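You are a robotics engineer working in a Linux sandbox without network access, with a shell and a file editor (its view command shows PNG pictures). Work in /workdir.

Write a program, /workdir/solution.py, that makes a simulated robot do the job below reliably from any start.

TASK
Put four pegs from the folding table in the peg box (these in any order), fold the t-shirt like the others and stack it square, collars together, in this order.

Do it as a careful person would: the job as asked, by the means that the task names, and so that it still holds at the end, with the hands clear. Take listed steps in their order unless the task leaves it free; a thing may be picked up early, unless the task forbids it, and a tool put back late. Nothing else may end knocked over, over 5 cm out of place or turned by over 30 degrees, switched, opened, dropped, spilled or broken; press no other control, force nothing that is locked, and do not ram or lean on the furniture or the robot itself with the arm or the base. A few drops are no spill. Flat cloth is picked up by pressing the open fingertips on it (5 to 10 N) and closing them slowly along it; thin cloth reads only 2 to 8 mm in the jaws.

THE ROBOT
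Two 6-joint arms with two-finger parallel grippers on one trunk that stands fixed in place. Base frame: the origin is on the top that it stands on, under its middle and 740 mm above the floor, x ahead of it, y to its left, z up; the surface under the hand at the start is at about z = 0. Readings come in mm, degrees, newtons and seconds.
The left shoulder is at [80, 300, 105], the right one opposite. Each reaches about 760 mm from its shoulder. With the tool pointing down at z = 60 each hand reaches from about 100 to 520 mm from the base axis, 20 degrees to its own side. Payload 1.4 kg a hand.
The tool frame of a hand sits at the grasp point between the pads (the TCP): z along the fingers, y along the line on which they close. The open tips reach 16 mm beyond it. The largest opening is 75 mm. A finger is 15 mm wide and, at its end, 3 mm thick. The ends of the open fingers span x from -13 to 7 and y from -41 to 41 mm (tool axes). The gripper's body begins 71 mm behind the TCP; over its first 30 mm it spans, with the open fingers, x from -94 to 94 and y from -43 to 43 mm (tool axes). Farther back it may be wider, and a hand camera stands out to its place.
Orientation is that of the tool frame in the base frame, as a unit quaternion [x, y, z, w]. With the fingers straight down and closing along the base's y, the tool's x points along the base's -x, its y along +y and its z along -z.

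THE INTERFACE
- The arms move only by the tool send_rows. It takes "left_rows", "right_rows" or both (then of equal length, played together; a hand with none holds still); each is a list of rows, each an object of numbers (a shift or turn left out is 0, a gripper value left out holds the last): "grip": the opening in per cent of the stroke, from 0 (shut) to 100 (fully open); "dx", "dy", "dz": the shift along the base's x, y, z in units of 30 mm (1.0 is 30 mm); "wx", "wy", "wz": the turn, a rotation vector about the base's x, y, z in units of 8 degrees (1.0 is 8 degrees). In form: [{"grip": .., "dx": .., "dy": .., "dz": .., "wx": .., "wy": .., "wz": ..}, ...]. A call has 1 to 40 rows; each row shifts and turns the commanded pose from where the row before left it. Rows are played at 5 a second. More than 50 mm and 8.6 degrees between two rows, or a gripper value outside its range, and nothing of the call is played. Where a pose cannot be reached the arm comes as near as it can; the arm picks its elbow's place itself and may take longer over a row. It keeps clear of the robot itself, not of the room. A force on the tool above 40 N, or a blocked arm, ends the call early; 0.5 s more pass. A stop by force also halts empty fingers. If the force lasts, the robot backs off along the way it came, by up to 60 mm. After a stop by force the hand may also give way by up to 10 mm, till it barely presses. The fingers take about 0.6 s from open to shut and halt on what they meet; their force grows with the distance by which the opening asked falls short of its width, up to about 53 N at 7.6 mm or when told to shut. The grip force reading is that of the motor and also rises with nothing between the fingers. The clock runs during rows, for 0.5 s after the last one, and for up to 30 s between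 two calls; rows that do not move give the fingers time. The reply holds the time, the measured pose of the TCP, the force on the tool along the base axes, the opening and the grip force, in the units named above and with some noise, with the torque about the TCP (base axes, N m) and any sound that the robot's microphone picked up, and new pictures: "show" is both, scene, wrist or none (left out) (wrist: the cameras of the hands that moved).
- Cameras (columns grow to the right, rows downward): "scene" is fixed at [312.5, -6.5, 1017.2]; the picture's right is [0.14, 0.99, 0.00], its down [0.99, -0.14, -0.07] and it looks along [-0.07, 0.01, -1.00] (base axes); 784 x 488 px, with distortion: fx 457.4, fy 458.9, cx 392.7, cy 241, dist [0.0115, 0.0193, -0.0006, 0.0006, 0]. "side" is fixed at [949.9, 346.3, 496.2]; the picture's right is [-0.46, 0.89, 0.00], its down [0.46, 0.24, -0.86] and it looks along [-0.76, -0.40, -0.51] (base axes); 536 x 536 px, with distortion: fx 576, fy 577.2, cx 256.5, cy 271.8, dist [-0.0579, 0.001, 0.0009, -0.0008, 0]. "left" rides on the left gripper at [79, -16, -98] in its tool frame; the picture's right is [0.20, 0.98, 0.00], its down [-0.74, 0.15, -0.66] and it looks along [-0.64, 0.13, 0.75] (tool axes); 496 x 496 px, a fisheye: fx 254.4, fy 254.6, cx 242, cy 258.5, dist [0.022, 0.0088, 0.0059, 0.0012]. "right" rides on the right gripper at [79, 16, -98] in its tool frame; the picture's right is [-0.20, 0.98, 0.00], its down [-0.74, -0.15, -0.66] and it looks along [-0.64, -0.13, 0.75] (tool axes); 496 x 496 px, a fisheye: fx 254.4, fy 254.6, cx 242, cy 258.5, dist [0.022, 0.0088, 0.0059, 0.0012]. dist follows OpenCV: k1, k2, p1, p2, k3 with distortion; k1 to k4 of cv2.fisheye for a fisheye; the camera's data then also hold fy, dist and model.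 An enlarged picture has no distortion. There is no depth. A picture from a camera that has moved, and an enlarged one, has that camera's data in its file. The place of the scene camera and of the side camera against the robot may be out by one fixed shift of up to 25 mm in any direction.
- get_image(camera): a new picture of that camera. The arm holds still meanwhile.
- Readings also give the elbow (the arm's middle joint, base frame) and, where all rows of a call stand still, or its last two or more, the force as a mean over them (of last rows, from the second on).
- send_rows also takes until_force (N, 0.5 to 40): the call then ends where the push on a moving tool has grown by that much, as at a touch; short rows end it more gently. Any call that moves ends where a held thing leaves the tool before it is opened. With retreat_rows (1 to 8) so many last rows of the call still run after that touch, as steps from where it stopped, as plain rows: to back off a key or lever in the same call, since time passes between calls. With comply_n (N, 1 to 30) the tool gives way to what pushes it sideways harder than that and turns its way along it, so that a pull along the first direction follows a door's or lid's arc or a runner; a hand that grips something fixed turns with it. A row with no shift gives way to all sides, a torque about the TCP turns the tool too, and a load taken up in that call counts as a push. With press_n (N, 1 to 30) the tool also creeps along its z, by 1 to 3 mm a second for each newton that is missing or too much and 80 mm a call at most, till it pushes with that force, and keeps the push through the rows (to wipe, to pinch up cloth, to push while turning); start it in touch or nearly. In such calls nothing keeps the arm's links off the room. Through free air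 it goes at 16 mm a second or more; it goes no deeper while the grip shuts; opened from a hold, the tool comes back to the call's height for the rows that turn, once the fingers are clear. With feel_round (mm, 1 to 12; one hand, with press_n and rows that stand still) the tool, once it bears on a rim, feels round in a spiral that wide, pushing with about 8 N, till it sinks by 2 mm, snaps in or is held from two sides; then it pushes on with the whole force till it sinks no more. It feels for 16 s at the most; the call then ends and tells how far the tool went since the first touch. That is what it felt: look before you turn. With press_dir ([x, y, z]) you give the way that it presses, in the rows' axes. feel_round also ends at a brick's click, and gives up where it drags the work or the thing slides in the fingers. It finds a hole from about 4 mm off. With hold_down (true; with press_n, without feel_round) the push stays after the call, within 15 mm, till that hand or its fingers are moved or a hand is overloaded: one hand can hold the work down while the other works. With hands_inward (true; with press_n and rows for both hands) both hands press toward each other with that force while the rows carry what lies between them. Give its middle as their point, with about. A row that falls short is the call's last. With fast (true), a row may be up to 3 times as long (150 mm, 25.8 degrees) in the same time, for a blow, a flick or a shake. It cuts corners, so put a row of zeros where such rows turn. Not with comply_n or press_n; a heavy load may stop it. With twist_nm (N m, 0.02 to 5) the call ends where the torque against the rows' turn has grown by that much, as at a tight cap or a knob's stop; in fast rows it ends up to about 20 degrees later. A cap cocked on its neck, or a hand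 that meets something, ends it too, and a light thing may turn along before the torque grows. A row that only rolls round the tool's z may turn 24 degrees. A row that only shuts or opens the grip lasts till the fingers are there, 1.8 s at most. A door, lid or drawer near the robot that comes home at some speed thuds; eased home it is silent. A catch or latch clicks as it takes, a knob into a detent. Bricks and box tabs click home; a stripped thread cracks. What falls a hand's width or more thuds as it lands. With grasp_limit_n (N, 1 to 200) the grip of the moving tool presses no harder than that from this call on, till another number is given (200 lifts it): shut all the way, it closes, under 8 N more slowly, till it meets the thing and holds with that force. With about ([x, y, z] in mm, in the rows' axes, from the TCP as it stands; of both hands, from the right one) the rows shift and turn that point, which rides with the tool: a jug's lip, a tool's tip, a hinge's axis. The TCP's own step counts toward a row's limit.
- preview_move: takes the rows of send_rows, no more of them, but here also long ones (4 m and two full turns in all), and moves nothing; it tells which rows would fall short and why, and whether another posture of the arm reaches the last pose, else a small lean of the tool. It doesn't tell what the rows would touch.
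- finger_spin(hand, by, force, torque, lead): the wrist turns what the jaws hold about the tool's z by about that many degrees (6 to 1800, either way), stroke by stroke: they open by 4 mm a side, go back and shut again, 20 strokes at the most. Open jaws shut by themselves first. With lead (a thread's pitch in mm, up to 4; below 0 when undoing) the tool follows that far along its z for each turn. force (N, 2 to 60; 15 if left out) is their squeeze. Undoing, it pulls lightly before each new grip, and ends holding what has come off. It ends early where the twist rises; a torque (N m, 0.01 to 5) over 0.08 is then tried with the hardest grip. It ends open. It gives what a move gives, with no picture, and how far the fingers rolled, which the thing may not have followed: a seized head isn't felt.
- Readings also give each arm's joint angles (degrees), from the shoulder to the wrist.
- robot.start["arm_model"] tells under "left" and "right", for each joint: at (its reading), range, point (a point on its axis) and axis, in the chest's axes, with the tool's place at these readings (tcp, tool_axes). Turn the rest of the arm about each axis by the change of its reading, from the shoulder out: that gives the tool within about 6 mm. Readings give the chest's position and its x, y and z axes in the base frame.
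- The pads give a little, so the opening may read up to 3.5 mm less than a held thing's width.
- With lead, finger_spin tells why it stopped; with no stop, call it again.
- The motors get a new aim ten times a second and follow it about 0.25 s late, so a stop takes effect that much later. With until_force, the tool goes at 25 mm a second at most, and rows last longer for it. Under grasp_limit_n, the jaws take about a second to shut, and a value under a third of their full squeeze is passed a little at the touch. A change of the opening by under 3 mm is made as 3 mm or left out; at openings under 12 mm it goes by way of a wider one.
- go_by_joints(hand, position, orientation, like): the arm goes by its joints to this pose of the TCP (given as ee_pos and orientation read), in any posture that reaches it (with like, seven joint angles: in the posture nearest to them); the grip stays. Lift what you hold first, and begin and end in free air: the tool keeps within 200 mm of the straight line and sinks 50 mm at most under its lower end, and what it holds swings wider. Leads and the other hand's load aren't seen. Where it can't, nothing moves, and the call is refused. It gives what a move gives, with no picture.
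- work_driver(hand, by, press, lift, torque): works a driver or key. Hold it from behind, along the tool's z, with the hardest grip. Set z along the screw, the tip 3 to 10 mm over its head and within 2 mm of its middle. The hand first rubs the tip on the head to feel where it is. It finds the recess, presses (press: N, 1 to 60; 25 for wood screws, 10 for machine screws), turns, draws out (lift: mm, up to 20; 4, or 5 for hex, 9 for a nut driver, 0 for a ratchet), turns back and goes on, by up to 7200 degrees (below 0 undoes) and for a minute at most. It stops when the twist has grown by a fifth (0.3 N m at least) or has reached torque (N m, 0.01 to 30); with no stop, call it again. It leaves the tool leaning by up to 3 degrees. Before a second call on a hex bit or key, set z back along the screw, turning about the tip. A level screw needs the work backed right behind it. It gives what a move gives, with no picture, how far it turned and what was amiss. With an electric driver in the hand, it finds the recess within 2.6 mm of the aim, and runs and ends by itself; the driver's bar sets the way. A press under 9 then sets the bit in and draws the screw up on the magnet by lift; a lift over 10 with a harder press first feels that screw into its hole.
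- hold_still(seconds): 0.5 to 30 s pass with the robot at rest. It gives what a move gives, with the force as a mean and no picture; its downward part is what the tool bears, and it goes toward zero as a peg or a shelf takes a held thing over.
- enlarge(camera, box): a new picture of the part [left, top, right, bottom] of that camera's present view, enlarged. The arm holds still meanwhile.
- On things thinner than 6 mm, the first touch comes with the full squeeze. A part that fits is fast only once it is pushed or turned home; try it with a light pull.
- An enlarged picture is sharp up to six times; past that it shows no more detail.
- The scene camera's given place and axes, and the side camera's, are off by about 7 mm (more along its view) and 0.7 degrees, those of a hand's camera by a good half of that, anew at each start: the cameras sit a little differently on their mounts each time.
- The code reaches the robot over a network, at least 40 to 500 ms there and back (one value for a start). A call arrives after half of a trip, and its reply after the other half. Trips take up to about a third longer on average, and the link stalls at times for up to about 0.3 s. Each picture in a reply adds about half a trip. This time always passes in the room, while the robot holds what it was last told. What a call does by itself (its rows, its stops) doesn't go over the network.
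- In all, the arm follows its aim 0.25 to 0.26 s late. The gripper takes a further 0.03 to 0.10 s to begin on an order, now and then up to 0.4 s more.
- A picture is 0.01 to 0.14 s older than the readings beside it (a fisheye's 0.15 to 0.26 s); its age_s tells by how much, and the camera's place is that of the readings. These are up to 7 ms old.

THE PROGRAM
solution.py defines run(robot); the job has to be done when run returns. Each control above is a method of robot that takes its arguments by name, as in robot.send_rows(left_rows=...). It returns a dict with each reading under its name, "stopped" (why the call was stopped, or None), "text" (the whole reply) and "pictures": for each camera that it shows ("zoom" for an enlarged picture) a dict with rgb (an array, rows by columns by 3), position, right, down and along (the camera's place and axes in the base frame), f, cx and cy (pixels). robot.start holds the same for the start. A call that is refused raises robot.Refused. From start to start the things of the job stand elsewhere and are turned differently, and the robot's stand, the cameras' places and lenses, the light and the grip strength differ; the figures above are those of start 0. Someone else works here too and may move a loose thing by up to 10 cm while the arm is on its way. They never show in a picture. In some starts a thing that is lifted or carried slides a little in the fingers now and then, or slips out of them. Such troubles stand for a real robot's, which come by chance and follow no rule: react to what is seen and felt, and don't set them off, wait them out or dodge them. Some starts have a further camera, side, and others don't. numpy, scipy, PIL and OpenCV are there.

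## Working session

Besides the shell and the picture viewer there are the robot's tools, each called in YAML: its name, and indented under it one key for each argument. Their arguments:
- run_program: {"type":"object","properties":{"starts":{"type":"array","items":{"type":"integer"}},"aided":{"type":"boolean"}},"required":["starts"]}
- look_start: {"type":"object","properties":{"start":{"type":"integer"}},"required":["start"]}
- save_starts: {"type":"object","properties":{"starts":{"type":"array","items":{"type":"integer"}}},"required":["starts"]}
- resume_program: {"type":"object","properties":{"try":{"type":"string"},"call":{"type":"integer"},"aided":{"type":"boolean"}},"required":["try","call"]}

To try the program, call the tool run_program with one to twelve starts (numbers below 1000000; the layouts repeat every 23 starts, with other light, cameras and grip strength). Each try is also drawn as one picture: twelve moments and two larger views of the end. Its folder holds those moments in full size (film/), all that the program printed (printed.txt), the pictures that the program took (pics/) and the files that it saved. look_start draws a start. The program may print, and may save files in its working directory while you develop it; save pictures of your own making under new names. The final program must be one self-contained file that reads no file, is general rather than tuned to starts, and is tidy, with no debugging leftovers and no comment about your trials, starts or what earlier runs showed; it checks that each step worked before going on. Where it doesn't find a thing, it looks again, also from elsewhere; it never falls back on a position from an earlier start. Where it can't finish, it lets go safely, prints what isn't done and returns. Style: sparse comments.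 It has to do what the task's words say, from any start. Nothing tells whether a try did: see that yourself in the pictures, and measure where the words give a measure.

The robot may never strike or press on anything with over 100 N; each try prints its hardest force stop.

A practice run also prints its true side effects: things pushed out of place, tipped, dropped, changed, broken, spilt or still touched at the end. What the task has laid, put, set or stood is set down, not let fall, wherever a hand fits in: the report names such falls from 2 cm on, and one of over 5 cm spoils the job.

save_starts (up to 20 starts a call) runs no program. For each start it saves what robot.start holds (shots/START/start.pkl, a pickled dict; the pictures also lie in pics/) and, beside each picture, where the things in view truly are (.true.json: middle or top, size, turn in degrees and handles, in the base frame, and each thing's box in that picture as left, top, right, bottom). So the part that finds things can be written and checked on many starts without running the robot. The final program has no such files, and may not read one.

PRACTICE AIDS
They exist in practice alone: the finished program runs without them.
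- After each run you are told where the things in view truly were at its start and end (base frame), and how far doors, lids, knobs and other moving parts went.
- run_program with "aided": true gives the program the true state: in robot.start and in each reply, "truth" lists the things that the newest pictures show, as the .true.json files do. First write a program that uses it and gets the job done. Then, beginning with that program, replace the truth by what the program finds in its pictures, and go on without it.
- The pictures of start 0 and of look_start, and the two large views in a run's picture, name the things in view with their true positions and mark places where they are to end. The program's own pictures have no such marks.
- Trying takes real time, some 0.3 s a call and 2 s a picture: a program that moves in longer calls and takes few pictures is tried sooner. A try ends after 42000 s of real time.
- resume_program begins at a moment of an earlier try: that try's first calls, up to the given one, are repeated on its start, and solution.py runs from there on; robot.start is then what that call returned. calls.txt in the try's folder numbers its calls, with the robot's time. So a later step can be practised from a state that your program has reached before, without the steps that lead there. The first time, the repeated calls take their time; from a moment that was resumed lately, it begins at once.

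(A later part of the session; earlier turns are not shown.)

```bash
cd /workdir && for s in 4 8 10 11 19 22 31 34 42 45; do echo "== $s"; grep -E "^(SNAP|squeeze|RESULT|TRUTH|FAILED|Trace)" runs/015_start$s/log.txt | sed -e 's/{.*//' | cut -c1-190; done
```

```text
== 4
TRUTH before 114 [['folded yel', [681.0, -121.0, 31.0], -20.0], ['folded red', [689.0, -115.0, 10.0], -23.0]]
squeeze [['right'], 68, 20, 50] [[683.1, -125.1], -108.16] [[500.0, 20.0], -45.0] 
SNAP [['y', [693.0, -125.0], -112.0], ['r', [699.0, -120.0], -115.0]] [[[-2.8, 2.3, 0.4], 74.9]]
SNAP [['y', [699.0, -128.0], -113.0], ['r', [704.0, -122.0], -116.0]] [[[3.5, 1.6, 9.5], 10.9]]
TRUTH out 126 [['folded yel', [700.0, -128.0, 31.0], -23.0], ['folded red', [704.0, -122.0, 10.0], -26.0]]
RESULT out [['right'], 68, 20, 50] [[702.7, -131.0], -111.05]
TRUTH split 129 [['folded yel', [700.0, -128.0, 31.0], -23.0], ['folded red', [704.0, -122.0, 10.0], -26.0]]
TRUTH before 133 [['folded yel', [700.0, -128.0, 31.0], -23.0], ['folded red', [704.0, -122.0, 10.0], -26.0]]
squeeze [['left', 'right'], 62, 20, 15] [[702.6, -130.9], -111.13] [[500.0, 20.0], -45.0] 
SNAP [['y', [716.0, -134.0], -112.0], ['r', [721.0, -128.0], -114.0]] [[[-2.9, -1.0, 1.1], 74.9], [[-2.9, 5.9, 5.0], 74.9]]
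SNAP [['y', [717.0, -135.0], -112.0], ['r', [723.0, -129.0], -115.0]] [[[-0.8, -3.1, 4.1], 50.4], [[-0.7, 4.4, 7.6], 51.0]]
SNAP [['y', [718.0, -135.0], -112.0], ['r', [723.0, -129.0], -115.0]] [[[1.0, 1.1, -3.8], 17.4], [[-2.3, 6.4, 2.1], 17.9]]
SNAP [['y', [718.0, -135.0], -112.0], ['r', [723.0, -129.0], -115.0]] [[[0.3, 0.3, 3.4], 0.0], [[-0.9, 3.3, 6.2], 0.0]]
TRUTH out 149 [['folded yel', [718.0, -135.0, 31.0], -22.0], ['folded red', [723.0, -129.0, 10.0], -25.0]]
RESULT out [['left', 'right'], 62, 20, 15] [[720.1, -138.1], -110.22]
TRUTH split 151 [['folded yel', [718.0, -135.0, 31.0], -22.0], ['folded red', [723.0, -129.0, 10.0], -25.0]]
TRUTH before 155 [['folded yel', [718.0, -135.0, 31.0], -22.0], ['folded red', [723.0, -129.0, 10.0], -25.0]]
squeeze [['left', 'right'], 72, 30, 40] [[720.4, -138.6], -110.26] [[500.0, 20.0], -45.0] 
SNAP [['y', [743.0, -145.0], -112.0], ['r', [749.0, -138.0], -114.0]] [[[-2.0, -0.9, 1.2], 74.9], [[-4.1, 6.7, 6.1], 74.9]]
SNAP [['y', [749.0, -145.0], -110.0], ['r', [752.0, -140.0], -115.0]] [[[1.5, -0.9, 6.7], 16.9], [[-1.7, 4.7, 8.5], 5.7]]
TRUTH out 167 [['folded yel', [751.0, -145.0, 31.0], -20.0], ['folded red', [753.0, -141.0, 10.0], -25.0]]
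RESULT out [['left', 'right'], 72, 30, 40] [[753.6, -147.8], -108.47]
TRUTH split 169 [['folded yel', [751.0, -145.0, 31.0], -20.0], ['folded red', [753.0, -141.0, 10.0], -25.0]]
== 8
TRUTH before 118 [['folded yel', [710.0, -77.0, 31.0], -30.0], ['folded red', [717.0, -73.0, 10.0], -33.0]]
squeeze [['left', 'right'], 68, 15, 25] [[710.1, -80.3], -118.59] [[500.0, 20.0], -45.0] 
SNAP [['y', [723.0, -84.0], -119.0], ['r', [730.0, -80.0], -121.0]] [[[2.6, 5.8, -1.6], 74.9], [[-2.1, -0.3, 2.0], 74.9]]
SNAP [['y', [727.0, -86.0], -120.0], ['r', [735.0, -82.0], -121.0]] [[[5.4, 3.5, 2.3], 30.8], [[0.5, 0.9, 7.2], 25.1]]
SNAP [['y', [664.0, -49.0], -94.0], ['r', [730.0, -72.0], -120.0]] [[[0.0, 0.0, 0.0], 11.8], [[0.0, 0.0, 0.0], 0.0]]
SNAP [['y', [518.0, 36.0], -40.0], ['r', [725.0, -64.0], -122.0]] [[[2.2, -3.5, 8.4], 11.8], [[-0.0, -1.6, 1.3], 0.0]]
TRUTH out 134 [['folded yel', [516.0, 42.0, 10.0], 50.0], ['folded red', [725.0, -64.0, 10.0], -32.0]]
RESULT out [['left', 'right'], 68, 15, 25] [[506.5, 38.1], -39.5]
TRUTH split 136 [['folded yel', [516.0, 42.0, 10.0], 50.0]]
== 10
TRUTH before 122 [['folded yel', [706.0, -101.0, 31.0], -12.0], ['folded red', [719.0, -93.0, 10.0], -15.0]]
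squeeze [['left', 'right'], 62, 20, 15] [[708.9, -104.3], -99.57] [[500.0, 20.0], -45.0] 
SNAP [['y', [724.0, -104.0], -100.0], ['r', [738.0, -95.0], -103.0]] [[[-2.4, -0.1, 1.9], 74.6], [[-1.6, 2.3, 2.1], 74.9]]
SNAP [['y', [726.0, -104.0], -100.0], ['r', [740.0, -96.0], -103.0]] [[[-1.2, -3.7, 2.8], 50.6], [[1.9, 1.7, 4.9], 51.8]]
SNAP [['y', [727.0, -104.0], -100.0], ['r', [741.0, -96.0], -102.0]] [[[0.3, 2.1, -4.6], 0.0], [[-0.1, 1.0, -3.9], 0.0]]
SNAP [['y', [727.0, -104.0], -100.0], ['r', [741.0, -96.0], -102.0]] [[[-0.2, 0.7, 3.0], 0.0], [[2.1, -0.7, 3.0], 0.0]]
TRUTH out 138 [['folded yel', [727.0, -104.0, 31.0], -10.0], ['folded red', [741.0, -96.0, 10.0], -12.0]]
RESULT out [['left', 'right'], 62, 20, 15] [[729.3, -107.3], -97.4]
TRUTH split 140 [['folded yel', [727.0, -104.0, 31.0], -10.0], ['folded red', [741.0, -96.0, 10.0], -12.0]]
TRUTH before 144 [['folded yel', [727.0, -104.0, 31.0], -10.0], ['folded red', [741.0, -96.0, 10.0], -12.0]]
squeeze [['left', 'right'], 72, 30, 40] [[729.6, -107.2], -97.4] [[500.0, 20.0], -45.0] 
SNAP [['y', [754.0, -110.0], -97.0], ['r', [769.0, -101.0], -99.0]] [[[-2.9, -1.3, 3.1], 74.9], [[0.2, 1.2, 2.1], 74.9]]
SNAP [['y', [759.0, -111.0], -96.0], ['r', [773.0, -101.0], -99.0]] [[[0.6, -0.8, 5.8], 21.8], [[3.3, 0.2, 8.0], 20.2]]
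TRUTH out 156 [['folded yel', [762.0, -111.0, 31.0], -6.0], ['folded red', [775.0, -101.0, 10.0], -9.0]]
RESULT out [['left', 'right'], 72, 30, 40] [[764.5, -112.5], -93.97]
TRUTH split 158 [['folded yel', [762.0, -111.0, 31.0], -6.0], ['folded red', [775.0, -101.0, 10.0], -9.0]]
== 11
TRUTH before 112 []
squeeze [['left', 'right'], 76, 25, 25] [[686.9, -65.1], -102.5] [[500.0, 20.0], -45.0] 
SNAP [['y', [704.0, -66.0], -102.0], ['r', [717.0, -58.0], -104.0]] [[[-2.2, -0.9, 4.5], 74.8], [[-0.6, 0.1, 5.8], 74.6]]
SNAP [['y', [706.0, -67.0], -102.0], ['r', [719.0, -58.0], -104.0]] [[[-0.8, -2.2, 7.6], 46.2], [[1.8, -1.2, 6.7], 44.9]]
SNAP [['y', [644.0, -33.0], -84.0], ['r', [719.0, -57.0], -104.0]] [[[0.1, -1.7, -3.7], 9.9], [[1.4, -0.8, -2.7], 8.6]]
SNAP [['y', [515.0, 35.0], -46.0], ['r', [718.0, -56.0], -104.0]] [[[-1.4, -5.6, 4.8], 9.5], [[4.1, -1.6, 5.6], 8.4]]
TRUTH out 126 []
RESULT out [['left', 'right'], 76, 25, 25] [[467.0, 19.0], -38.66]
TRUTH split 128 [['folded yel', [472.0, 15.0, 12.0], 51.0], ['folded red', [718.0, -56.0, 10.0], -14.0]]
== 19
TRUTH before 148 [['folded yel', [720.0, -133.0, 31.0], 11.0], ['folded red', [719.0, -119.0, 10.0], 9.0]]
squeeze [['right'], 68, 20, 50] [[717.0, -133.9], -77.25] [[500.0, 20.0], -45.0] 
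SNAP [['y', [724.0, -131.0], -80.0], ['r', [724.0, -118.0], -82.0]] [[[-4.1, 0.3, -1.8], 75.0]]
SNAP [['y', [734.0, -130.0], -81.0], ['r', [731.0, -116.0], -84.0]] [[[3.8, 2.0, 13.1], 10.3]]
TRUTH out 160 [['folded yel', [733.0, -130.0, 31.0], 9.0], ['folded red', [731.0, -116.0, 10.0], 6.0]]
RESULT out [['right'], 68, 20, 50] [[730.4, -131.7], -78.85]
TRUTH split 162 [['folded yel', [733.0, -130.0, 31.0], 9.0], ['folded red', [731.0, -116.0, 10.0], 6.0]]
TRUTH before 166 [['folded yel', [733.0, -130.0, 31.0], 9.0], ['folded red', [731.0, -116.0, 10.0], 6.0]]
squeeze [['left', 'right'], 62, 20, 15] [[730.8, -131.3], -78.91] [[500.0, 20.0], -45.0] 
SNAP [['y', [749.0, -128.0], -80.0], ['r', [747.0, -114.0], -83.0]] [[[-2.3, 0.5, 1.7], 74.6], [[-2.4, -1.9, -0.9], 75.0]]
SNAP [['y', [751.0, -128.0], -81.0], ['r', [752.0, -114.0], -84.0]] [[[-1.2, -1.3, 2.5], 25.7], [[-0.8, 3.7, 3.3], 23.8]]
TRUTH out 178 [['folded yel', [752.0, -128.0, 31.0], 9.0], ['folded red', [752.0, -114.0, 10.0], 6.0]]
RESULT out [['left', 'right'], 62, 20, 15] [[750.2, -129.0], -78.94]
TRUTH split 180 [['folded yel', [752.0, -128.0, 31.0], 9.0], ['folded red', [752.0, -114.0, 10.0], 6.0]]
TRUTH before 184 [['folded yel', [752.0, -128.0, 31.0], 9.0], ['folded red', [752.0, -114.0, 10.0], 6.0]]
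squeeze [['left', 'right'], 72, 30, 40] [[749.9, -128.9], -79.09] [[500.0, 20.0], -45.0] 
SNAP [['y', [774.0, -125.0], -80.0], ['r', [773.0, -111.0], -83.0]] [[[-5.0, -5.1, 6.8], 74.6], [[-1.1, -6.1, -0.1], 75.0]]
SNAP [['y', [778.0, -125.0], -79.0], ['r', [775.0, -111.0], -82.0]] [[[-4.9, -7.5, 6.3], 22.8], [[0.1, 0.2, 4.1], 19.4]]
TRUTH out 196 [['folded yel', [782.0, -124.0, 31.0], 12.0], ['folded red', [776.0, -111.0, 10.0], 8.0]]
RESULT out [['left', 'right'], 72, 30, 40] [[779.9, -124.9], -76.37]
TRUTH split 198 [['folded yel', [782.0, -124.0, 31.0], 12.0], ['folded red', [776.0, -111.0, 10.0], 8.0]]
== 22
TRUTH before 112 []
squeeze [['right'], 68, 20, 50] [[680.4, -70.1], -59.48] [[500.0, 20.0], -45.0] 
SNAP [['y', [691.0, -65.0], -64.0], ['r', [696.0, -52.0], -67.0]] [[[-1.0, -0.4, 3.2], 75.0]]
SNAP [['y', [694.0, -62.0], -64.0], ['r', [701.0, -49.0], -67.0]] [[[2.1, 2.2, 8.8], 23.5]]
TRUTH out 122 []
RESULT out [['right'], 68, 20, 50] [[693.9, -61.6], -62.23]
TRUTH split 124 [['folded yel', [694.0, -62.0, 31.0], 26.0], ['folded red', [701.0, -49.0, 10.0], 23.0]]
TRUTH before 126 []
squeeze [['left', 'right'], 62, 20, 15] [[694.0, -61.4], -62.32] [[500.0, 20.0], -45.0] 
SNAP [['y', [704.0, -57.0], -61.0], ['r', [711.0, -44.0], -64.0]] [[[-3.1, -2.0, 2.2], 74.9], [[-2.3, -1.3, 1.0], 75.0]]
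SNAP [['y', [708.0, -55.0], -62.0], ['r', [717.0, -41.0], -65.0]] [[[-1.5, -2.6, 2.8], 26.8], [[-1.0, 2.0, 5.2], 24.0]]
TRUTH out 136 []
RESULT out [['left', 'right'], 62, 20, 15] [[707.9, -54.0], -59.93]
TRUTH split 138 [['folded yel', [709.0, -55.0, 31.0], 29.0], ['folded red', [717.0, -41.0, 10.0], 25.0]]
TRUTH before 140 []
squeeze [['left', 'right'], 72, 30, 40] [[708.0, -54.0], -59.96] [[500.0, 20.0], -45.0] 
SNAP [['y', [726.0, -45.0], -58.0], ['r', [733.0, -31.0], -61.0]] [[[-2.5, -3.2, 2.4], 74.7], [[-0.7, -1.7, 3.9], 74.6]]
SNAP [['y', [732.0, -44.0], -58.0], ['r', [738.0, -30.0], -62.0]] [[[-0.6, -2.5, 3.9], 12.0], [[0.7, 1.1, 6.1], 10.1]]
TRUTH out 150 []
RESULT out [['left', 'right'], 72, 30, 40] [[731.2, -41.9], -57.02]
TRUTH split 152 [['folded yel', [732.0, -43.0, 31.0], 32.0], ['folded red', [738.0, -30.0, 10.0], 28.0]]
== 31
TRUTH before 114 [['folded yel', [710.0, -77.0, 31.0], -30.0], ['folded red', [717.0, -73.0, 10.0], -33.0]]
squeeze [['left', 'right'], 72, 30, 40] [[705.8, -81.5], -118.62] [[500.0, 20.0], -45.0] 
SNAP [['y', [733.0, -91.0], -122.0], ['r', [741.0, -88.0], -125.0]] [[[2.1, -0.4, 6.0], 74.6], [[-1.5, 2.0, -0.5], 74.9]]
SNAP [['y', [740.0, -91.0], -120.0], ['r', [745.0, -89.0], -124.0]] [[[4.3, -1.5, 6.7], 13.9], [[2.4, -0.1, 5.5], 9.9]]
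TRUTH out 126 [['folded yel', [743.0, -89.0, 31.0], -28.0], ['folded red', [745.0, -89.0, 10.0], -34.0]]
RESULT out [['left', 'right'], 72, 30, 40] [[737.9, -94.2], -116.41]
TRUTH split 128 [['folded yel', [743.0, -89.0, 31.0], -28.0], ['folded red', [745.0, -89.0, 10.0], -34.0]]
TRUTH before 132 [['folded yel', [743.0, -89.0, 31.0], -28.0], ['folded red', [745.0, -89.0, 10.0], -34.0]]
squeeze [['left', 'right'], 68, 15, 25] [[738.2, -94.8], -116.35] [[500.0, 20.0], -45.0] 
SNAP [['y', [755.0, -96.0], -115.0], ['r', [757.0, -96.0], -120.0]] [[[-1.9, -0.7, 3.6], 74.9], [[-0.5, 0.8, 6.7], 74.6]]
SNAP [['y', [759.0, -97.0], -113.0], ['r', [759.0, -96.0], -120.0]] [[[-0.0, -3.6, 7.6], 15.5], [[0.6, 0.3, 5.8], 0.0]]
TRUTH out 144 [['folded yel', [760.0, -97.0, 31.0], -24.0], ['folded red', [759.0, -96.0, 10.0], -30.0]]
RESULT out [['left', 'right'], 68, 15, 25] [[755.8, -101.2], -112.05]
TRUTH split 146 [['folded yel', [760.0, -97.0, 31.0], -24.0], ['folded red', [759.0, -96.0, 10.0], -30.0]]
== 34
TRUTH before 119 []
squeeze [['left', 'right'], 76, 25, 25] [[687.4, -67.3], -102.66] [[500.0, 20.0], -45.0] 
SNAP [['y', [712.0, -66.0], -102.0], ['r', [725.0, -58.0], -105.0]] [[[-1.2, -0.3, 2.4], 75.0], [[-1.2, 3.3, 4.6], 74.5]]
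SNAP [['y', [714.0, -67.0], -103.0], ['r', [726.0, -59.0], -105.0]] [[[-0.7, -2.6, 4.7], 43.0], [[-0.1, 5.0, 4.8], 42.1]]
SNAP [['y', [656.0, -27.0], -83.0], ['r', [726.0, -58.0], -105.0]] [[[-0.5, -0.1, -3.8], 11.5], [[0.1, 2.5, -2.3], 0.0]]
SNAP [['y', [525.0, 43.0], -47.0], ['r', [720.0, -52.0], -105.0]] [[[2.2, -3.3, 3.0], 9.7], [[0.3, -0.4, 4.9], 0.0]]
TRUTH out 133 []
RESULT out [['left', 'right'], 76, 25, 25] [[522.6, 45.6], -46.4]
TRUTH split 135 [['folded yel', [526.0, 47.0, 21.0], 42.0], ['folded red', [720.0, -51.0, 10.0], -15.0]]
== 42
TRUTH before 142 []
squeeze [['left', 'right'], 62, 20, 15] [[714.6, -132.1], -77.33] [[500.0, 20.0], -45.0] 
SNAP [['y', [731.0, -130.0], -78.0], ['r', [730.0, -117.0], -81.0]] [[[-2.5, -0.7, 2.9], 74.6], [[-2.3, -1.0, 0.7], 74.8]]
SNAP [['y', [733.0, -130.0], -79.0], ['r', [732.0, -116.0], -81.0]] [[[0.1, 1.3, 1.0], 39.6], [[-2.2, 3.0, 0.8], 38.4]]
SNAP [['y', [734.0, -128.0], -80.0], ['r', [734.0, -116.0], -82.0]] [[[-0.6, 1.4, -6.3], 0.0], [[-2.3, -1.3, -5.5], 0.0]]
SNAP [['y', [734.0, -128.0], -80.0], ['r', [734.0, -116.0], -82.0]] [[[1.5, 0.1, 3.9], 0.0], [[-0.6, -1.1, 2.4], 0.0]]
TRUTH out 156 []
RESULT out [['left', 'right'], 62, 20, 15] [[728.3, -127.7], -78.96]
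TRUTH split 158 [['folded yel', [734.0, -128.0, 31.0], 10.0], ['folded red', [734.0, -116.0, 10.0], 8.0]]
TRUTH before 160 []
squeeze [['left', 'right'], 72, 30, 40] [[728.3, -127.7], -78.9] [[500.0, 20.0], -45.0] 
SNAP [['y', [753.0, -125.0], -81.0], ['r', [754.0, -113.0], -82.0]] [[[-2.2, -1.2, 4.1], 74.8], [[-2.8, -2.1, 1.5], 75.0]]
SNAP [['y', [758.0, -125.0], -81.0], ['r', [758.0, -113.0], -83.0]] [[[0.2, -0.9, 4.4], 11.0], [[1.1, -2.2, 5.7], 10.0]]
TRUTH out 172 [['folded yel', [758.0, -124.0, 31.0], 9.0], ['folded red', [758.0, -113.0, 10.0], 7.0]]
RESULT out [['left', 'right'], 72, 30, 40] [[758.8, -124.2], -78.94]
TRUTH split 174 [['folded yel', [758.0, -124.0, 31.0], 9.0], ['folded red', [758.0, -113.0, 10.0], 7.0]]
== 45
TRUTH before 115 [['folded yel', [681.0, -71.0, 31.0], 29.0], ['folded red', [686.0, -59.0, 10.0], 26.0]]
squeeze [['right'], 68, 20, 50] [[686.3, -76.0], -60.26] [[500.0, 20.0], -45.0] 
SNAP [['y', [695.0, -63.0], -62.0], ['r', [701.0, -51.0], -65.0]] [[[-0.7, -0.4, 1.5], 75.0]]
SNAP [['y', [700.0, -60.0], -62.0], ['r', [706.0, -47.0], -65.0]] [[[2.6, 2.3, 6.9], 23.0]]
TRUTH out 127 [['folded yel', [700.0, -60.0, 31.0], 28.0], ['folded red', [707.0, -47.0, 10.0], 25.0]]
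RESULT out [['right'], 68, 20, 50] [[706.2, -65.0], -61.01]
TRUTH split 129 [['folded yel', [700.0, -60.0, 31.0], 28.0], ['folded red', [707.0, -47.0, 10.0], 25.0]]
TRUTH before 133 [['folded yel', [700.0, -60.0, 31.0], 28.0], ['folded red', [707.0, -47.0, 10.0], 25.0]]
squeeze [['left', 'right'], 62, 20, 15] [[706.1, -65.1], -61.21] [[500.0, 20.0], -45.0] 
SNAP [['y', [717.0, -51.0], -61.0], ['r', [723.0, -38.0], -64.0]] [[[-1.0, -2.4, 6.8], 74.6], [[-0.2, -0.2, 3.9], 75.0]]
SNAP [['y', [720.0, -52.0], -63.0], ['r', [728.0, -37.0], -65.0]] [[[0.7, -1.7, 4.5], 26.9], [[-0.0, 2.0, 3.9], 24.6]]
TRUTH out 145 [['folded yel', [721.0, -52.0, 31.0], 28.0], ['folded red', [728.0, -37.0, 10.0], 25.0]]
RESULT out [['left', 'right'], 62, 20, 15] [[726.3, -51.4], -60.74]
TRUTH split 148 [['folded yel', [721.0, -52.0, 31.0], 28.0], ['folded red', [728.0, -37.0, 10.0], 25.0]]
```

```bash
cd /workdir && cat src/a_kin.py src/b_rig.py
```

```text
"""Puts the pegs in their box, then spreads, folds and stacks the t-shirt."""
import itertools
import math

import cv2
import numpy as np
from scipy import ndimage, optimize
from scipy.spatial.transform import Rotation as Rot

HANDS = ('left', 'right')
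SIDE = {'left': 1.0, 'right': -1.0}
OTHER = {'left': 'right', 'right': 'left'}
UP = np.array([0.0, 0.0, 1.0])


class Failed(Exception):
    """A step that could not be completed."""


def unit(v):
    v = np.asarray(v, float)
    return v / max(np.linalg.norm(v), 1e-9)


def dist(a, b):
    return float(np.linalg.norm(np.asarray(a, float) - np.asarray(b, float)))


def at(p, z):
    return np.array([p[0], p[1], z], float)


def heading(v):
    return math.degrees(math.atan2(v[1], v[0]))


def way(deg):
    return np.array([math.cos(math.radians(deg)), math.sin(math.radians(deg))])


def wrap(deg, period=360.0):
    return (deg + period / 2) % period - period / 2


def rot_z(deg):
    c, s = way(deg)
    return np.array([[c, -s, 0], [s, c, 0], [0, 0, 1]])


def rot_y(deg):
    c, s = way(deg)
    return np.array([[c, 0, s], [0, 1, 0], [-s, 0, c]])


def rot_x(deg):
    c, s = way(deg)
    return np.array([[1, 0, 0], [0, c, -s], [0, s, c]])


def rotation(vector):
    return cv2.Rodrigues(np.radians(np.asarray(vector, float)))[0]


def turn_between(A, B):
    return Rot.from_matrix(B @ A.T).as_rotvec(degrees=True)


def waypoint(p, z, yaw=0.0, lean=(0.0, 0.0)):
    """[x, y, z, yaw, lean x, lean y]: the jaws close across the yaw, the fingers point along the lean."""
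    return np.array([p[0], p[1], z, yaw, lean[0], lean[1]], float)


def raised(w, z):
    return waypoint(w, z, w[3], w[4:])


def moved(w, start, goal):
    """A waypoint that rides along from one pose (centre, heading) to another."""
    spin = rot_z(goal[1] - start[1])[:2, :2]
    return waypoint(goal[0] + spin @ (w[:2] - start[0]), w[2], w[3] + goal[1] - start[1], spin @ w[4:])


def attitude(w):
    toward = heading(w[4:])
    return rot_z(toward) @ rot_y(180 - math.hypot(w[4], w[5])) @ rot_z(toward - w[3])


def tip_drop(w, opening):
    """How far the lowest point of the fingertips lies under the TCP."""
    down = -attitude(w)[2]
    return 16 * down[2] + 6 * abs(down[0]) + (opening / 2 + 2) * abs(down[1])


class Arm:
    """Kinematics of one arm, with the measured errors of its joints, its camera mount and its place."""
    UPPER, FORE, WRIST, BEND = 264.1, 252.2, 74.1, 13.76
    TOOL = np.array([44.0, 0.0, 166.2])
    LOW = np.array([-148.0, -88, 30, -88, 2, -118])
    HIGH = np.array([173.0, 118, 175, 88, 178, 118])
    GRIPPER = np.array([(-44, 0, -130), *itertools.product((-72, -44, -16), (-22, 22), [-88]), (0, 0, -45), (0, 0, -15),
                        (0, 0, 8), (85, -17, -105), (50, -10, -115)], float)
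    FINGERS = np.array([(x, y, z) for z, back, half in ((-20, -33, 9), (-40, -50, 13), (-60, -80, 17)) for x in (7, back) for y in (-half, half)])
    SHELL = np.vstack([FINGERS, list(itertools.product((-94, -67, -40, -12, 15), (-43, 0, 43), (-71, -101))),
                       (79, -16, -98) + 17 * np.vstack([np.eye(3), -np.eye(3)])])
    RADII = np.array([42] * 4 + [47] * 4 + [40] * 7 + [44] * 2 + [35] + [20] * 6 + [16, 14, 10, 19, 10], float)

    def __init__(self, hand):
        self.side = SIDE[hand]
        self.base = np.array([60.0, 300.0 * self.side])
        self.errors = np.zeros(18)

    def joints(self, p, R):
        w = p - R @ self.TOOL - at(self.base, 105.0)
        az = math.atan2(w[1], w[0])
        out = np.array([math.cos(az), math.sin(az), 0.0])
        z = R[:, 2]
        pitch = (math.atan2(z @ out, z[2]) + 1) % (2 * math.pi) - 1
        swing = math.asin(max(-1.0, min(1.0, z[1] * out[0] - z[0] * out[1])))
        r = math.hypot(w[0], w[1]) - 20 - self.WRIST * math.sin(pitch)
        h = w[2] - self.WRIST * math.cos(pitch)
        c = max(-1.0, min(1.0, (r * r + h * h - self.UPPER ** 2 - self.FORE ** 2) / (2 * self.UPPER * self.FORE)))
        elbow = math.acos(c)
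        q2 = math.degrees(math.atan2(r, h) - math.atan2(self.FORE * math.sin(elbow), self.UPPER + self.FORE * c))
        q3 = math.degrees(elbow) + self.BEND
        x0 = out * math.cos(pitch) - UP * math.sin(pitch)
        roll = math.atan2(-R[:, 1] @ x0, R[:, 0] @ x0)
        return np.array([-self.side * math.degrees(az), q2, q3, math.degrees(pitch) - q2 - q3,
                         90 + self.side * math.degrees(swing), -self.side * math.degrees(roll)])

    def links(self, q):
        """Upper arm, forearm and wrist link as (up, out) vectors."""
        return np.array([self.UPPER * way(q[1]), self.FORE * way(q[1] + q[2] - self.BEND), self.WRIST * way(sum(q[1:4]))])

    def pose(self, q):
        up, out = self.links(q).sum(0)
        az = -self.side * q[0]
        R = rot_z(az) @ rot_y(sum(q[1:4])) @ rot_x(self.side * (90 - q[4])) @ rot_z(-self.side * q[5])
        return at(self.base + (20 + out) * way(az), 105 + up) + R @ self.TOOL, R

    def slack(self, q):
        """True less read joint angles: fixed offsets, and sag that grows with the lever."""
        levers = np.cumsum((self.links(q)[:, 1] * (1, 1, 1.8))[::-1])[::-1]
        slack = self.errors[:6].copy()
        slack[1:4] += self.errors[6:9] * (levers - (300, 150, 60)) / 300
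        return slack

    def true_pose(self, p, R):
        q = self.joints(p, R)
        nominal, true = self.pose(q), self.pose(q + self.slack(q))
        return p + true[0] - nominal[0] + self.errors[15:], true[1] @ nominal[1].T @ R

    def order(self, w):
        """The pose to command so that the tool truly comes to a waypoint."""
        q = self.joints(w[:3] - self.errors[15:], attitude(w))
        return self.pose(q - self.slack(q - self.slack(q)))

    def margin(self, w):
        q = self.joints(w[:3] - self.errors[15:], attitude(w))
        if q[2] < self.BEND + 1:
            return -99.0
        q = q - self.slack(q)
        return min((q - self.LOW).min(), (self.HIGH - q).min())

    def spheres(self, w):
        """Centres of the balls of RADII that stand for the arm at a waypoint."""
        p, R = self.order(w)
        q = self.joints(p, R)
        elbow, wrist, head = np.cumsum(self.links(q), 0)
        knee, motor = elbow + 60 * way(q[1] + q[2] - 90), way(sum(q[1:4]) - 90)
        up, out = np.array([*np.linspace((0, 0), elbow, 6)[1:5], elbow, elbow, knee, knee, *np.linspace(knee, wrist, 7)[1:],
                            head, head + 30 * motor, head + 58 * motor]).T
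        aside = np.r_[[0] * 4, [-22, 22] * 2, [0] * 9]
        arm = np.c_[self.base + np.c_[20 + out, aside] @ rot_z(self.side * q[0])[:2, :2], 105 + up]
        return np.vstack([arm, p + self.GRIPPER * (1, self.side, 1) @ R.T])

    def shell(self, w):
        """Points on the gripper's body and camera."""
        return w[:3] + self.SHELL * (1, self.side, 1) @ attitude(w).T

    def sweep(self, path):
        """The arm's spheres at the waypoints of a path and between them."""
        path = np.atleast_2d(path)
        halves = np.repeat(path, 2, 0)
        return np.array([self.spheres(self.within(w)) for w in (halves[1:] + halves[:-1]) / 2])

    def room(self, spheres):
        """How far the arm stays off the trunk and off its own foot."""
        def off(place, top):
            return np.hypot(np.linalg.norm(spheres[..., :2] - place, axis=-1), np.maximum(spheres[..., 2] - top, 0)) - self.RADII

        return min(off(0, 900).min() - 20, off(0, 60).min() - 56, off(self.base, 120)[..., -len(self.GRIPPER):].min() - 75)

    def radial(self, p):
        return heading(p[:2] - self.base)

    def span(self, p):
        return dist(p[:2], self.base)

    def fitted(self, w, room=3.0):
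        """The waypoint, leaned outward as far as the arm needs; None if out of reach."""
        out = np.r_[0, 0, 0, 0, unit(w[:2] - self.base)]
        for extra in range(0, 130, 3):
            if self.margin(w + extra * out) > room:
                return w + extra * out
        return None

    def within(self, w, room=3.0):
        """The nearest waypoint that the arm can take."""
        w = np.array(w, float)
        for _ in range(25):
            fit = self.fitted(w, room)
            if fit is not None:
                return fit
            w[:3] += 15 * unit(at(self.base + 380 * unit(w[:2] - self.base), 200) - w[:3])
            w[3] += np.clip(self.radial(w) - w[3], -4, 4)
        return w

    def yaws(self, p, closing):
        """The yaws within the wrist's range with which the jaws close along a heading."""
        az = self.radial(p)
        roll = wrap(closing + 90 - az, 180)
        return [az + r for r in (roll, roll - math.copysign(180, roll)) if abs(r) < 112]

    def describe(self, p, R):
        lean = math.degrees(math.acos(max(-1.0, min(1.0, -R[2, 2])))) * unit(R[:2, 2])
        flat = attitude(waypoint(p, 0, 0, lean)).T @ R
        az = self.radial(p)
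        return waypoint(p, p[2], az + wrap(-heading(flat[:, 0]) - az), lean)

    def route(self, start, end, height):
        """Up, round the arm's own base and over to above the end."""
        start, end = raised(start, max(start[2], height)), raised(end, max(end[2], height))
        path = []
        for t in np.linspace(0, 1, 5):
            w = start + t * (end - start)
            az = self.radial(start) + t * (self.radial(end) - self.radial(start))
            w[:2] = self.base + (self.span(start) + t * (self.span(end) - self.span(start))) * way(az)
            path.append(w)
        return path


def gaps_between(one, other):
    """The distance between both arms at each moment for which their spheres are given."""
    return (np.linalg.norm(one[..., None, :] - other[..., None, :, :], axis=-1) - Arm.RADII - Arm.RADII[:, None]).min((-1, -2))


class Rig:
    """Plays paths of true waypoints as rows and keeps track of the commanded poses."""

    def __init__(self, robot):
        self.robot = robot
        self.last = robot.start
        self.arms = {hand: Arm(hand) for hand in HANDS}
        self.aim, self.sent = {}, {}
        self.scene_error = np.zeros(6)
        self.homes = {hand: self.reading(hand) for hand in HANDS}
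        for hand in HANDS:
            self.sync(hand)

    def call(self, name, **args):
        reply = getattr(self.robot, name)(**args)
        if 'left_ee_pos' in reply:
            self.last = reply
        return reply

    def reading(self, hand):
        return np.array(self.last[hand + '_ee_pos'], float), Rot.from_quat(self.last[hand + '_orientation']).as_matrix()

    def pos(self, hand):
        return self.arms[hand].true_pose(*self.reading(hand))[0]

    def width(self, hand):
        return float(self.last[hand + '_width'])

    def sync(self, hand, pose=None):
        self.sent[hand] = pose or self.reading(hand)
        self.aim[hand] = self.arms[hand].describe(*self.arms[hand].true_pose(*self.sent[hand]))

    def here(self, hand, z=None, shift=(0.0, 0.0)):
        w = self.aim[hand]
        return waypoint(w[:2] + shift, w[2] if z is None else z, w[3], w[4:])

    def track(self, paths, speeds):
        """Cuts paths with equally many waypoints into rows; also tells the row at which each leg begins."""
        knots = {h: [self.aim[h]] + [self.arms[h].within(w) for w in np.atleast_2d(p)] for h, p in paths.items()}
        track = {h: [k[0]] for h, k in knots.items()}
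        lead, begins = next(iter(paths)), []
        for i, speed in enumerate(np.broadcast_to(speeds, len(knots[lead]) - 1)):
            begins.append(len(track[lead]) - 1)
            limit = (135.0, 23.0) if speed > 230 else (47.0, 8.0)
            count = max(self.steps(k[i], k[i + 1], speed / 5, min(limit[1], max(8.0, speed / 22))) for k in knots.values())
            for j in range(1, count + 1):
                goal = {h: self.arms[h].within(k[i] + (k[i + 1] - k[i]) * j / count, 1.5) for h, k in knots.items()}
                parts = max(self.steps(track[h][-1], goal[h], *limit) for h in knots)
                for h in knots:
                    track[h] += list(np.linspace(track[h][-1], goal[h], parts + 1)[1:])
        return {h: t[1:] for h, t in track.items()}, begins

    @staticmethod
    def steps(a, b, length, angle):
        turn = max(np.linalg.norm(turn_between(attitude(a), attitude(b))), abs(b[3] - a[3]))
        return max(1, math.ceil(max(dist(a[:3], b[:3]) / length, turn / angle)))

    def rows(self, hand, poses):
        rows = []
        for (p, R), (q, S) in zip([self.sent[hand]] + poses, poses):
            values = np.r_[(q - p) / 30, turn_between(R, S) / 8]
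            rows.append(dict(zip(('dx', 'dy', 'dz', 'wx', 'wy', 'wz'), map(float, values))))
        return rows

    def move(self, paths, speed=230.0, opening=None, rest=0, **options):
        """Follows the paths; speed and opening (mm) may be given per leg. Returns whether all rows ran."""
        track, begins = self.track(paths, speed)
        orders = {row: w for row, w in zip(begins, opening if isinstance(opening, list) else [opening]) if w is not None}
        return self.play({h: t + t[-1:] * rest for h, t in track.items()}, orders, **options)

    def play(self, track, orders, **options):
        poses = {h: [self.arms[h].order(w) for w in t] for h, t in track.items()}
        rows = {h: self.rows(h, p) for h, p in poses.items()}
        for hand, (i, opening) in itertools.product(rows, orders.items()):
            rows[hand][i]['grip'] = float(np.clip(opening / 0.75, 0, 100))
        sizes = np.array([[math.hypot(r['dx'], r['dy'], r['dz']) * 30 / 49.8, math.hypot(r['wx'], r['wy'], r['wz']) * 8 / 8.55]
                          for hand_rows in rows.values() for r in hand_rows])
        if sizes.max() > 1:
            options['fast'] = True
        for first in range(0, len(sizes) // len(rows), 40):
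            reply = self.call('send_rows', **{h + '_rows': r[first:first + 40] for h, r in rows.items()}, **options)
            cut_short = bool(reply.get('stopped')) or 'approached as far' in reply.get('text', '')
            for hand in rows:
                last = min(first + 40, len(rows[hand])) - 1
                self.aim[hand], self.sent[hand] = track[hand][last], poses[hand][last]
                if cut_short:
                    self.sync(hand)
            if cut_short:
                return False
        return True

    def jaws(self, hand, opening, **options):
        return self.move({hand: self.here(hand)}, opening=opening, **options)

    def ways(self, goals, height=150.0):
        """Plans for going to the goals, the best first: high or low, the hands together or one after the other."""
        found = []
        for heights in itertools.product((height, 85.0), repeat=len(goals)):
            paths = {h: self.arms[h].route(self.aim[h], w, z) + [w] for (h, w), z in zip(goals.items(), heights)}
            swept = {h: self.arms[h].sweep([self.aim[h]] + paths.get(h, [])) for h in HANDS}
            plans = [([paths], gaps_between(*swept.values()))]
            for one, other in itertools.permutations(goals, 2):
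                gaps = np.r_[gaps_between(swept[one], swept[other][0]), gaps_between(swept[one][-1], swept[other])]
                plans.append(([{one: paths[one]}, {other: paths[other]}], gaps))
            found += [(np.sum(np.maximum(18 - gaps, 0) ** 2) + 30 * len(plan) + 20 * heights.count(85.0), plan) for plan, gaps in plans]
        return [plan for _, plan in sorted(found, key=lambda option: option[0])]

    def travel(self, goals, height=150.0, **options):
        """Goes over everything on the table to the goals."""
        for attempt in range(5):
            plans = self.ways(goals, height)
            if all(self.move(paths, speed=430, **options) for paths in plans[attempt % len(plans)]):
                return True
        return False

    def park(self, hands=HANDS):
        goals = {h: waypoint((115, 600 * SIDE[h]), 200, 80 * SIDE[h]) for h in hands}
        goals = {h: w for h, w in goals.items() if dist(self.aim[h][:3], w[:3]) > 25}
        if goals:
            self.travel(goals, rest=1)
        for hand in goals:
            if dist(self.reading(hand)[0], self.sent[hand][0]) > 5:
                self.sync(hand)

    def can_follow(self, paths):
        """Whether the arms, coming from where they are, take these waypoints without meeting the robot."""
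        track = {hand: [self.aim[hand]] for hand in paths}
        for leg in self.ways({h: path[0] for h, path in paths.items()})[0] + [paths]:
            count = len(next(iter(leg.values())))
            for hand in paths:
                track[hand] += list(leg.get(hand, track[hand][-1:] * count))
        rows = {h + '_rows': self.rows(h, [self.arms[h].order(self.arms[h].within(w)) for w in t[1:]]) for h, t in track.items()}
        try:
            return 'fall short' not in self.call('preview_move', **rows)['text']
        except self.robot.Refused:
            return False

    def scene_view(self, region=None):
        """A picture of the scene camera, enlarged to a region's corners where those are given."""
        picture = self.robot.start['pictures']['scene']
        if region is not None:
            pixels = View(picture).moved(self.scene_error).pixels(np.c_[region, np.zeros(len(region))])
            size = np.array(picture['rgb'].shape[1::-1]) - 1
            box = np.r_[np.clip(pixels.min(0), 0, size - 80), np.clip(pixels.max(0), 80, size)]
            picture = self.call('enlarge', camera='scene', box=[int(v) for v in box])['pictures']['zoom']
        else:
            picture = self.call('get_image', camera='scene')['pictures']['scene']
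        return View(picture).moved(self.scene_error)

    def wrist_view(self, hand):
        picture = self.call('get_image', camera=hand)['pictures'][hand]
        view = View(picture)
        view.hide_gripper(*self.reading(hand), self.width(hand))
        return view.on_arm(self.arms[hand], *self.reading(hand))

    def peek(self, point, radius, hands=HANDS):
        """A wrist picture of a round patch of the table, from as straight above as an arm can manage."""
        ring = np.array([at(point + radius * way(a), 20) for a in range(0, 360, 30)])
        options = []
        for hand in hands:
            arm, picture = self.arms[hand], self.robot.start['pictures'][hand]
            p, R = self.homes[hand]
            lens = View(picture)
            lens.hide_gripper(p, R, 0)
            az = arm.radial(point)
            for back, z, roll in itertools.product(range(-120, 281, 50), (160, 230, 300), (0, 45, -45, 90, -90)):
                w = arm.fitted(waypoint(point - back * way(az), z, az + roll))
                if w is None or arm.span(point) - back < 210 or dist(w[:2], (0, 0)) < 200:
                    continue
                turn = attitude(w) @ R.T
                view = View(picture, w[:3] + turn @ (lens.place - p), turn @ lens.axes)
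                u, v = np.clip(view.pixels(ring), 0, len(lens.clear) - 1).astype(int).T
                missed = np.mean((lens.clear[v, u] == 0) | (np.minimum(u, v) < 8) | (np.maximum(u, v) > len(lens.clear) - 9))
                options.append((np.sum((ring - view.place) ** 2, 1).max() / view.place[2] ** 1.5 * (1 + 12 * missed), hand, w))
        if not options:
            return None
        _, hand, w = min(options, key=lambda option: option[0])
        self.park([OTHER[hand]])
        self.travel({hand: w}, opening=0, rest=1)
        return self.wrist_view(hand)
```

```bash
cd /workdir && cat src/j_stack.py src/devlog.py; cat sim/t11.py; cat sim/go.py | head -80
```

```text
class Stacker(Folder):
    """Brings the folded shirt onto the pile."""

    def __init__(self, bench):
        super().__init__(bench)
        self.pile = Pile(bench)

    def packet(self, mask, head):
        """Frame in the middle of the folded shirt, heading for the fold, with its length and width."""
        yaw = head + wrap(measure_packet(mask)[1] - head, 90)
        low, high = np.percentile(Frame((0, 0), yaw).of(GRID[mask]), (0.3, 99.7), axis=0)
        return Frame(Frame((0, 0), yaw)((low + high) / 2), yaw), *(high - low + CELL)

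    def landing(self, reach=630, near=None):
        """The nearest pose of the pile, clear of the shirt, over which both hands can work."""
        pile, start = self.pile, self.pile.frame
        room = depth_in(self.bench.table & ~pile.cloth)
        ring = along(rectangle(np.zeros(2), 0, pile.length, pile.width)[[0, 1, 2, 3, 0]], 30)

        def cost(frame):
            far, close = ([arm.span(frame(end * pile.length / 2, 66 * SIDE[h])) for h, arm in self.rig.arms.items()] for end in (1, -1))
            excess = 4 * (32 - sample(room, frame(ring)).min()), 2 * (max(far + close) - reach), 2 * (240 - min(close)), 6 * (abs(frame.head + 12) - 30)
            offset = np.abs(start.of(frame.origin))
            return np.sum(np.maximum(excess, 0)) + 0.15 * offset.sum() + 20 * (offset > 5).sum() + 1.5 * abs(frame.head - start.head) \
                + (0 if near is None else 0.25 * dist(frame.origin, near))

        if abs(wrap(start.head, 180)) < 45:
            frames = [Frame(start(s, u), start.head + turn) for s in range(-160, 161, 20) for u in range(-450, 451, 15)
                      for turn in range(-18, 19, 6) if abs(turn) <= 0.1 * abs(u)]
        else:
            frames = [Frame((x, y), head) for x in range(360, 620, 15) for y in range(-240, 240, 15) for head in (-42, -50, -58)]
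        best = min(frames, key=cost)
        note('landing', best, cost(best))  # dev
        return best

    def station(self, hand, w, source, goal, s, z):
        """The waypoint that has a hand's fingertips, which pinched at w by a source frame, at s and z by a goal frame."""
        arm = self.rig.arms[hand]
        fit = arm.within(waypoint(goal(s, source.of(w[:2])[1]), z + 8, w[3] + goal.head - source.head,
                                  rot_z(goal.head - source.head)[:2, :2] @ w[4:]))
        down = attitude(fit)[:, 2]
        return arm.within(raised(fit - np.r_[10 * down[:2], 0, 0, 0, 0], z + tip_drop(fit, 4)))

    def fold_onto(self, mask, strip):
        """Hangs the strip by its collar end, lays its lower half on the pile and folds the upper half back over it."""
        goal, top, half = self.pile.frame, PILE_TOP, self.pile.length / 2 + 3
        jaw, sweep = self.style['end'][1], self.style['sweep']

        def creep(hand, w):
            return (jaw / 2 - 2) * closing_way(w, way(strip.head - 135 * SIDE[hand]))

        def course(hand, w):
            held = w + np.r_[creep(hand, w), 0, 0, 0, 0]
            s = strip.of(held[:2])[0]
            end = SHIRT_LENGTH - s - 14 - half
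            free = half - end + 14
            stations = [(strip, s - 40, 70), (strip, s - 190, 290), (strip, s - 270, 440), (goal, -half - 15, top + free + 2 * half + 15),
                        (goal, 0, top + free + half), (goal, half + 8, top + free - 8),
                        (goal, 0, top + 12 + free - half), (goal, end + 25, top + 42), (goal, end, top + 16)]
            return [self.station(hand, held, strip, *station) for station in stations]

        paths = self.choose(self.end_pinches(mask, strip), course)
        if paths is None:
            raise Spoilt('the pile is out of reach')
        self.pinch(paths, {h: creep(h, path[1]) for h, path in paths.items()}, jaw)
        self.carry({h: p[2:6] for h, p in paths.items()}, [150, 230, 230, 200], rest=2)
        self.snap()  # dev
        self.carry({h: p[6:8] for h, p in paths.items()}, 190)
        self.snap()  # dev
        self.carry({h: p[8:] for h, p in paths.items()}, [190, 170, 90], rest=1)
        note('laid', {h: self.rig.pos(h) - p[-1][:3] for h, p in paths.items()})  # dev
        self.snap()  # dev
        self.let_go(paths, dict.fromkeys(paths, -sweep * goal.axes[0]), 20 + sweep)

    def snap(self):  # dev
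        self.rig.call('get_image', camera='side' if 'side' in self.rig.robot.start['pictures'] else 'scene')  # dev

    def transfer(self, mask, packet, long, hang):
        goal, top, half = self.pile.frame, PILE_TOP, self.pile.length / 2

        def course(hand, w):
            s = packet.of(w[:2])[0] - 14
            end = s + (long / 2 - half) * -0.0
            if hang:
                stations = [(packet, s + 5, 40), (packet, s + 20, 155), (packet, s + 20, long + 40), (goal, -half - 20, long + top),
                            (goal, -half - 15, long + top - 40), (goal, -10, top + 90), (goal, end - 25, top + 30), (goal, end, top + 10)]
            else:
                stations = [(packet, s + 10, 35), (goal, -half - 25, top + 25), (goal, -40, top + 20), (goal, end, top + 10)]
            return [self.station(hand, w, packet, *station) for station in stations]

        self.style = dict(self.style, end=(0, 35, 16, 64))
        paths = self.choose(self.end_pinches(mask, packet), course)
        if paths is None:
            raise Spoilt('the pile is out of reach')
        self.pinch(paths, {h: 14 * closing_way(p[1], -packet.axes[0]) for h, p in paths.items()})
        if hang:
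            self.carry({h: p[2:6] for h, p in paths.items()}, [130, 200, 220, 200])
            self.snap()  # dev
            self.carry({h: p[6:] for h, p in paths.items()}, [120, 170, 150, 90], rest=1)
        else:
            self.carry({h: p[2:] for h, p in paths.items()}, [100, 130, 130, 120], rest=1)
        note('laid', {h: self.rig.pos(h) - p[-1][:3] for h, p in paths.items()})  # dev
        self.let_go(paths, dict.fromkeys(paths, 9 * goal.axes[0]))


import pickle, time
_LOG = []
_F = []
def _fmt(x):
    if isinstance(x, np.ndarray): return np.round(x, 1).tolist()
    if isinstance(x, (float, np.floating)): return round(float(x), 2)
    if isinstance(x, (list, tuple)): return [_fmt(y) for y in x]
    if isinstance(x, Frame): return _fmt([x.origin, x.head])
    if isinstance(x, dict): return {k: _fmt(y) for k, y in x.items()}
    return x
def note(*a):
    if not _F: _F.append(open('log.txt', 'w'))
    print(*(['mask'] if a[0] == 'mask' else [_fmt(x) for x in a]), file=_F[0], flush=True)
    if not str(a[0]).startswith('  #'): _LOG.append(('note', tuple(repr(x) if isinstance(x, (Exception, Frame)) else x for x in a), {}))
_call = Rig.call
_N = [0]
def _logged(self, name, **kw):
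    t = time.time()
    r = _call(self, name, **kw)
    _N[0] += 1
    notes = [l[:170] for l in r['text'].split('\n') if not l.startswith(('left_', 'right_', 'chest', 'time', 'left joints', 'right joints', 'taken', 'stops so far'))]
    hands = [h for h in HANDS if h + '_rows' in kw and h + '_ee_pos' in r]
    st = ' '.join(f"{h[0]}{np.round(self.pos(h)).astype(int).tolist()} w{r[h+'_width']} F{np.round(r[h+'_ft_force']).astype(int).tolist()}" for h in hands)
    n = len(kw[hands[0] + '_rows']) if hands else kw.get('camera', '')
    note(f"  #{_N[0]} t={r.get('time')} +{time.time()-t:.0f}s {name} {n} {st}", *notes)
    for x in r.get('truth') or []:
        if x['name'] == 'blue t-shirt' and name != 'preview_move' and r.get('pictures'): note('  # shirt', np.array(x['own_corners']).astype(int).tolist(), x['neck'], x['lies_open'])
    _LOG.append((name, kw, dict(r, call=_N[0], errors={h: self.arms[h].errors.copy() for h in HANDS}, scene_error=self.scene_error.copy(), aim={h: self.aim[h].copy() for h in HANDS},
                 reading={h: self.reading(h) for h in HANDS}, widths={h: self.width(h) for h in HANDS})))
    return r
Rig.call = _logged
def dump(robot):
    with open('log.pkl', 'wb') as f: pickle.dump((robot.start, _LOG), f)
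from go import *
from go import _fmt
VERB[0]=0
for n in eval(sys.argv[1]):
    r,rig,b=setup(n,1,heap='none')
    t=time.time(); c=Stacker(b); P=c.pile; P.snap=lambda:None; R=('right',)
    for st in [(HANDS,68,15,25),(R,76,25,50),(HANDS,76,25,25),(HANDS,62,20,15)]:
        P.style=st; P.frame=P.home; LOG.clear()
        a=P.drag(Frame((500,20),-45))
        print(n,st[1:],len(st[0]),a,[np.round(l[1]).tolist() for l in LOG if 'ranked' in str(l)],[_fmt(l[3:]) for l in LOG if l[0]=='squeeze'])
import sys,glob,time,pickle; sys.path.insert(0,'/workdir/sim')
from fake import *
for f in sorted(glob.glob('/workdir/src/[a-j]_*.py')): exec(compile(open(f).read(),f,'exec'))
def _fmt(x):
    if isinstance(x, np.ndarray): return np.round(x).astype(int).tolist()
    if isinstance(x, (float, np.floating)): return round(float(x), 1)
    if isinstance(x, (list, tuple)): return [_fmt(y) for y in x]
    if isinstance(x, Frame): return _fmt([x.origin,x.head])
    if isinstance(x, dict): return {k: _fmt(y) for k, y in x.items()}
    return x
FILM=[]; LOG=[]; R=[None]; VERB=[0]
def note(*a):
    if a[0]=='mask': FILM.append(label(R[0].overview(260),len(FILM))); return
    LOG.append(a)
    if VERB[0]>1 or VERB[0] and a[0] not in('stretch','lacking','pinch'): print(*[_fmt(x) for x in a])
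def setup(n,seed=0,**kw):
    r=R[0]=Fake(n,seed,**kw); rig=Rig(r); b=Bench(rig); b.limits=r.lim.astype(float); b.table=((GRID>r.lim[0])&(GRID<r.lim[1])).all(-1); b.pile=r.pile; b.box=(np.array([31.,-124]),180.)
    return r,rig,b
def film(r,every=1,size=260,side=False,cols=7,crop=None):
    ims=[]; keep=r.c.p.copy()
    for t,p,hands in r.film[::every]:
        r.c.X[:,:3]=p; im=r.overview(size,side).copy(); k=size/860
        for h,q in hands.items():
            if not side: cv2.circle(im,(int(size*.55-q[1]*k),int(size*.5-(q[0]-400)*k)),3,(255,0,0),-1)
        if crop: im=im[int(size*crop[0]):int(size*crop[1]),int(size*crop[2]):int(size*crop[3])]
        ims.append(label(im,f'{t:.1f} '+' '.join(str(int(q[2])) for q in hands.values())))
    r.c.X[:,:3]=keep; sheet(ims,cols)
```

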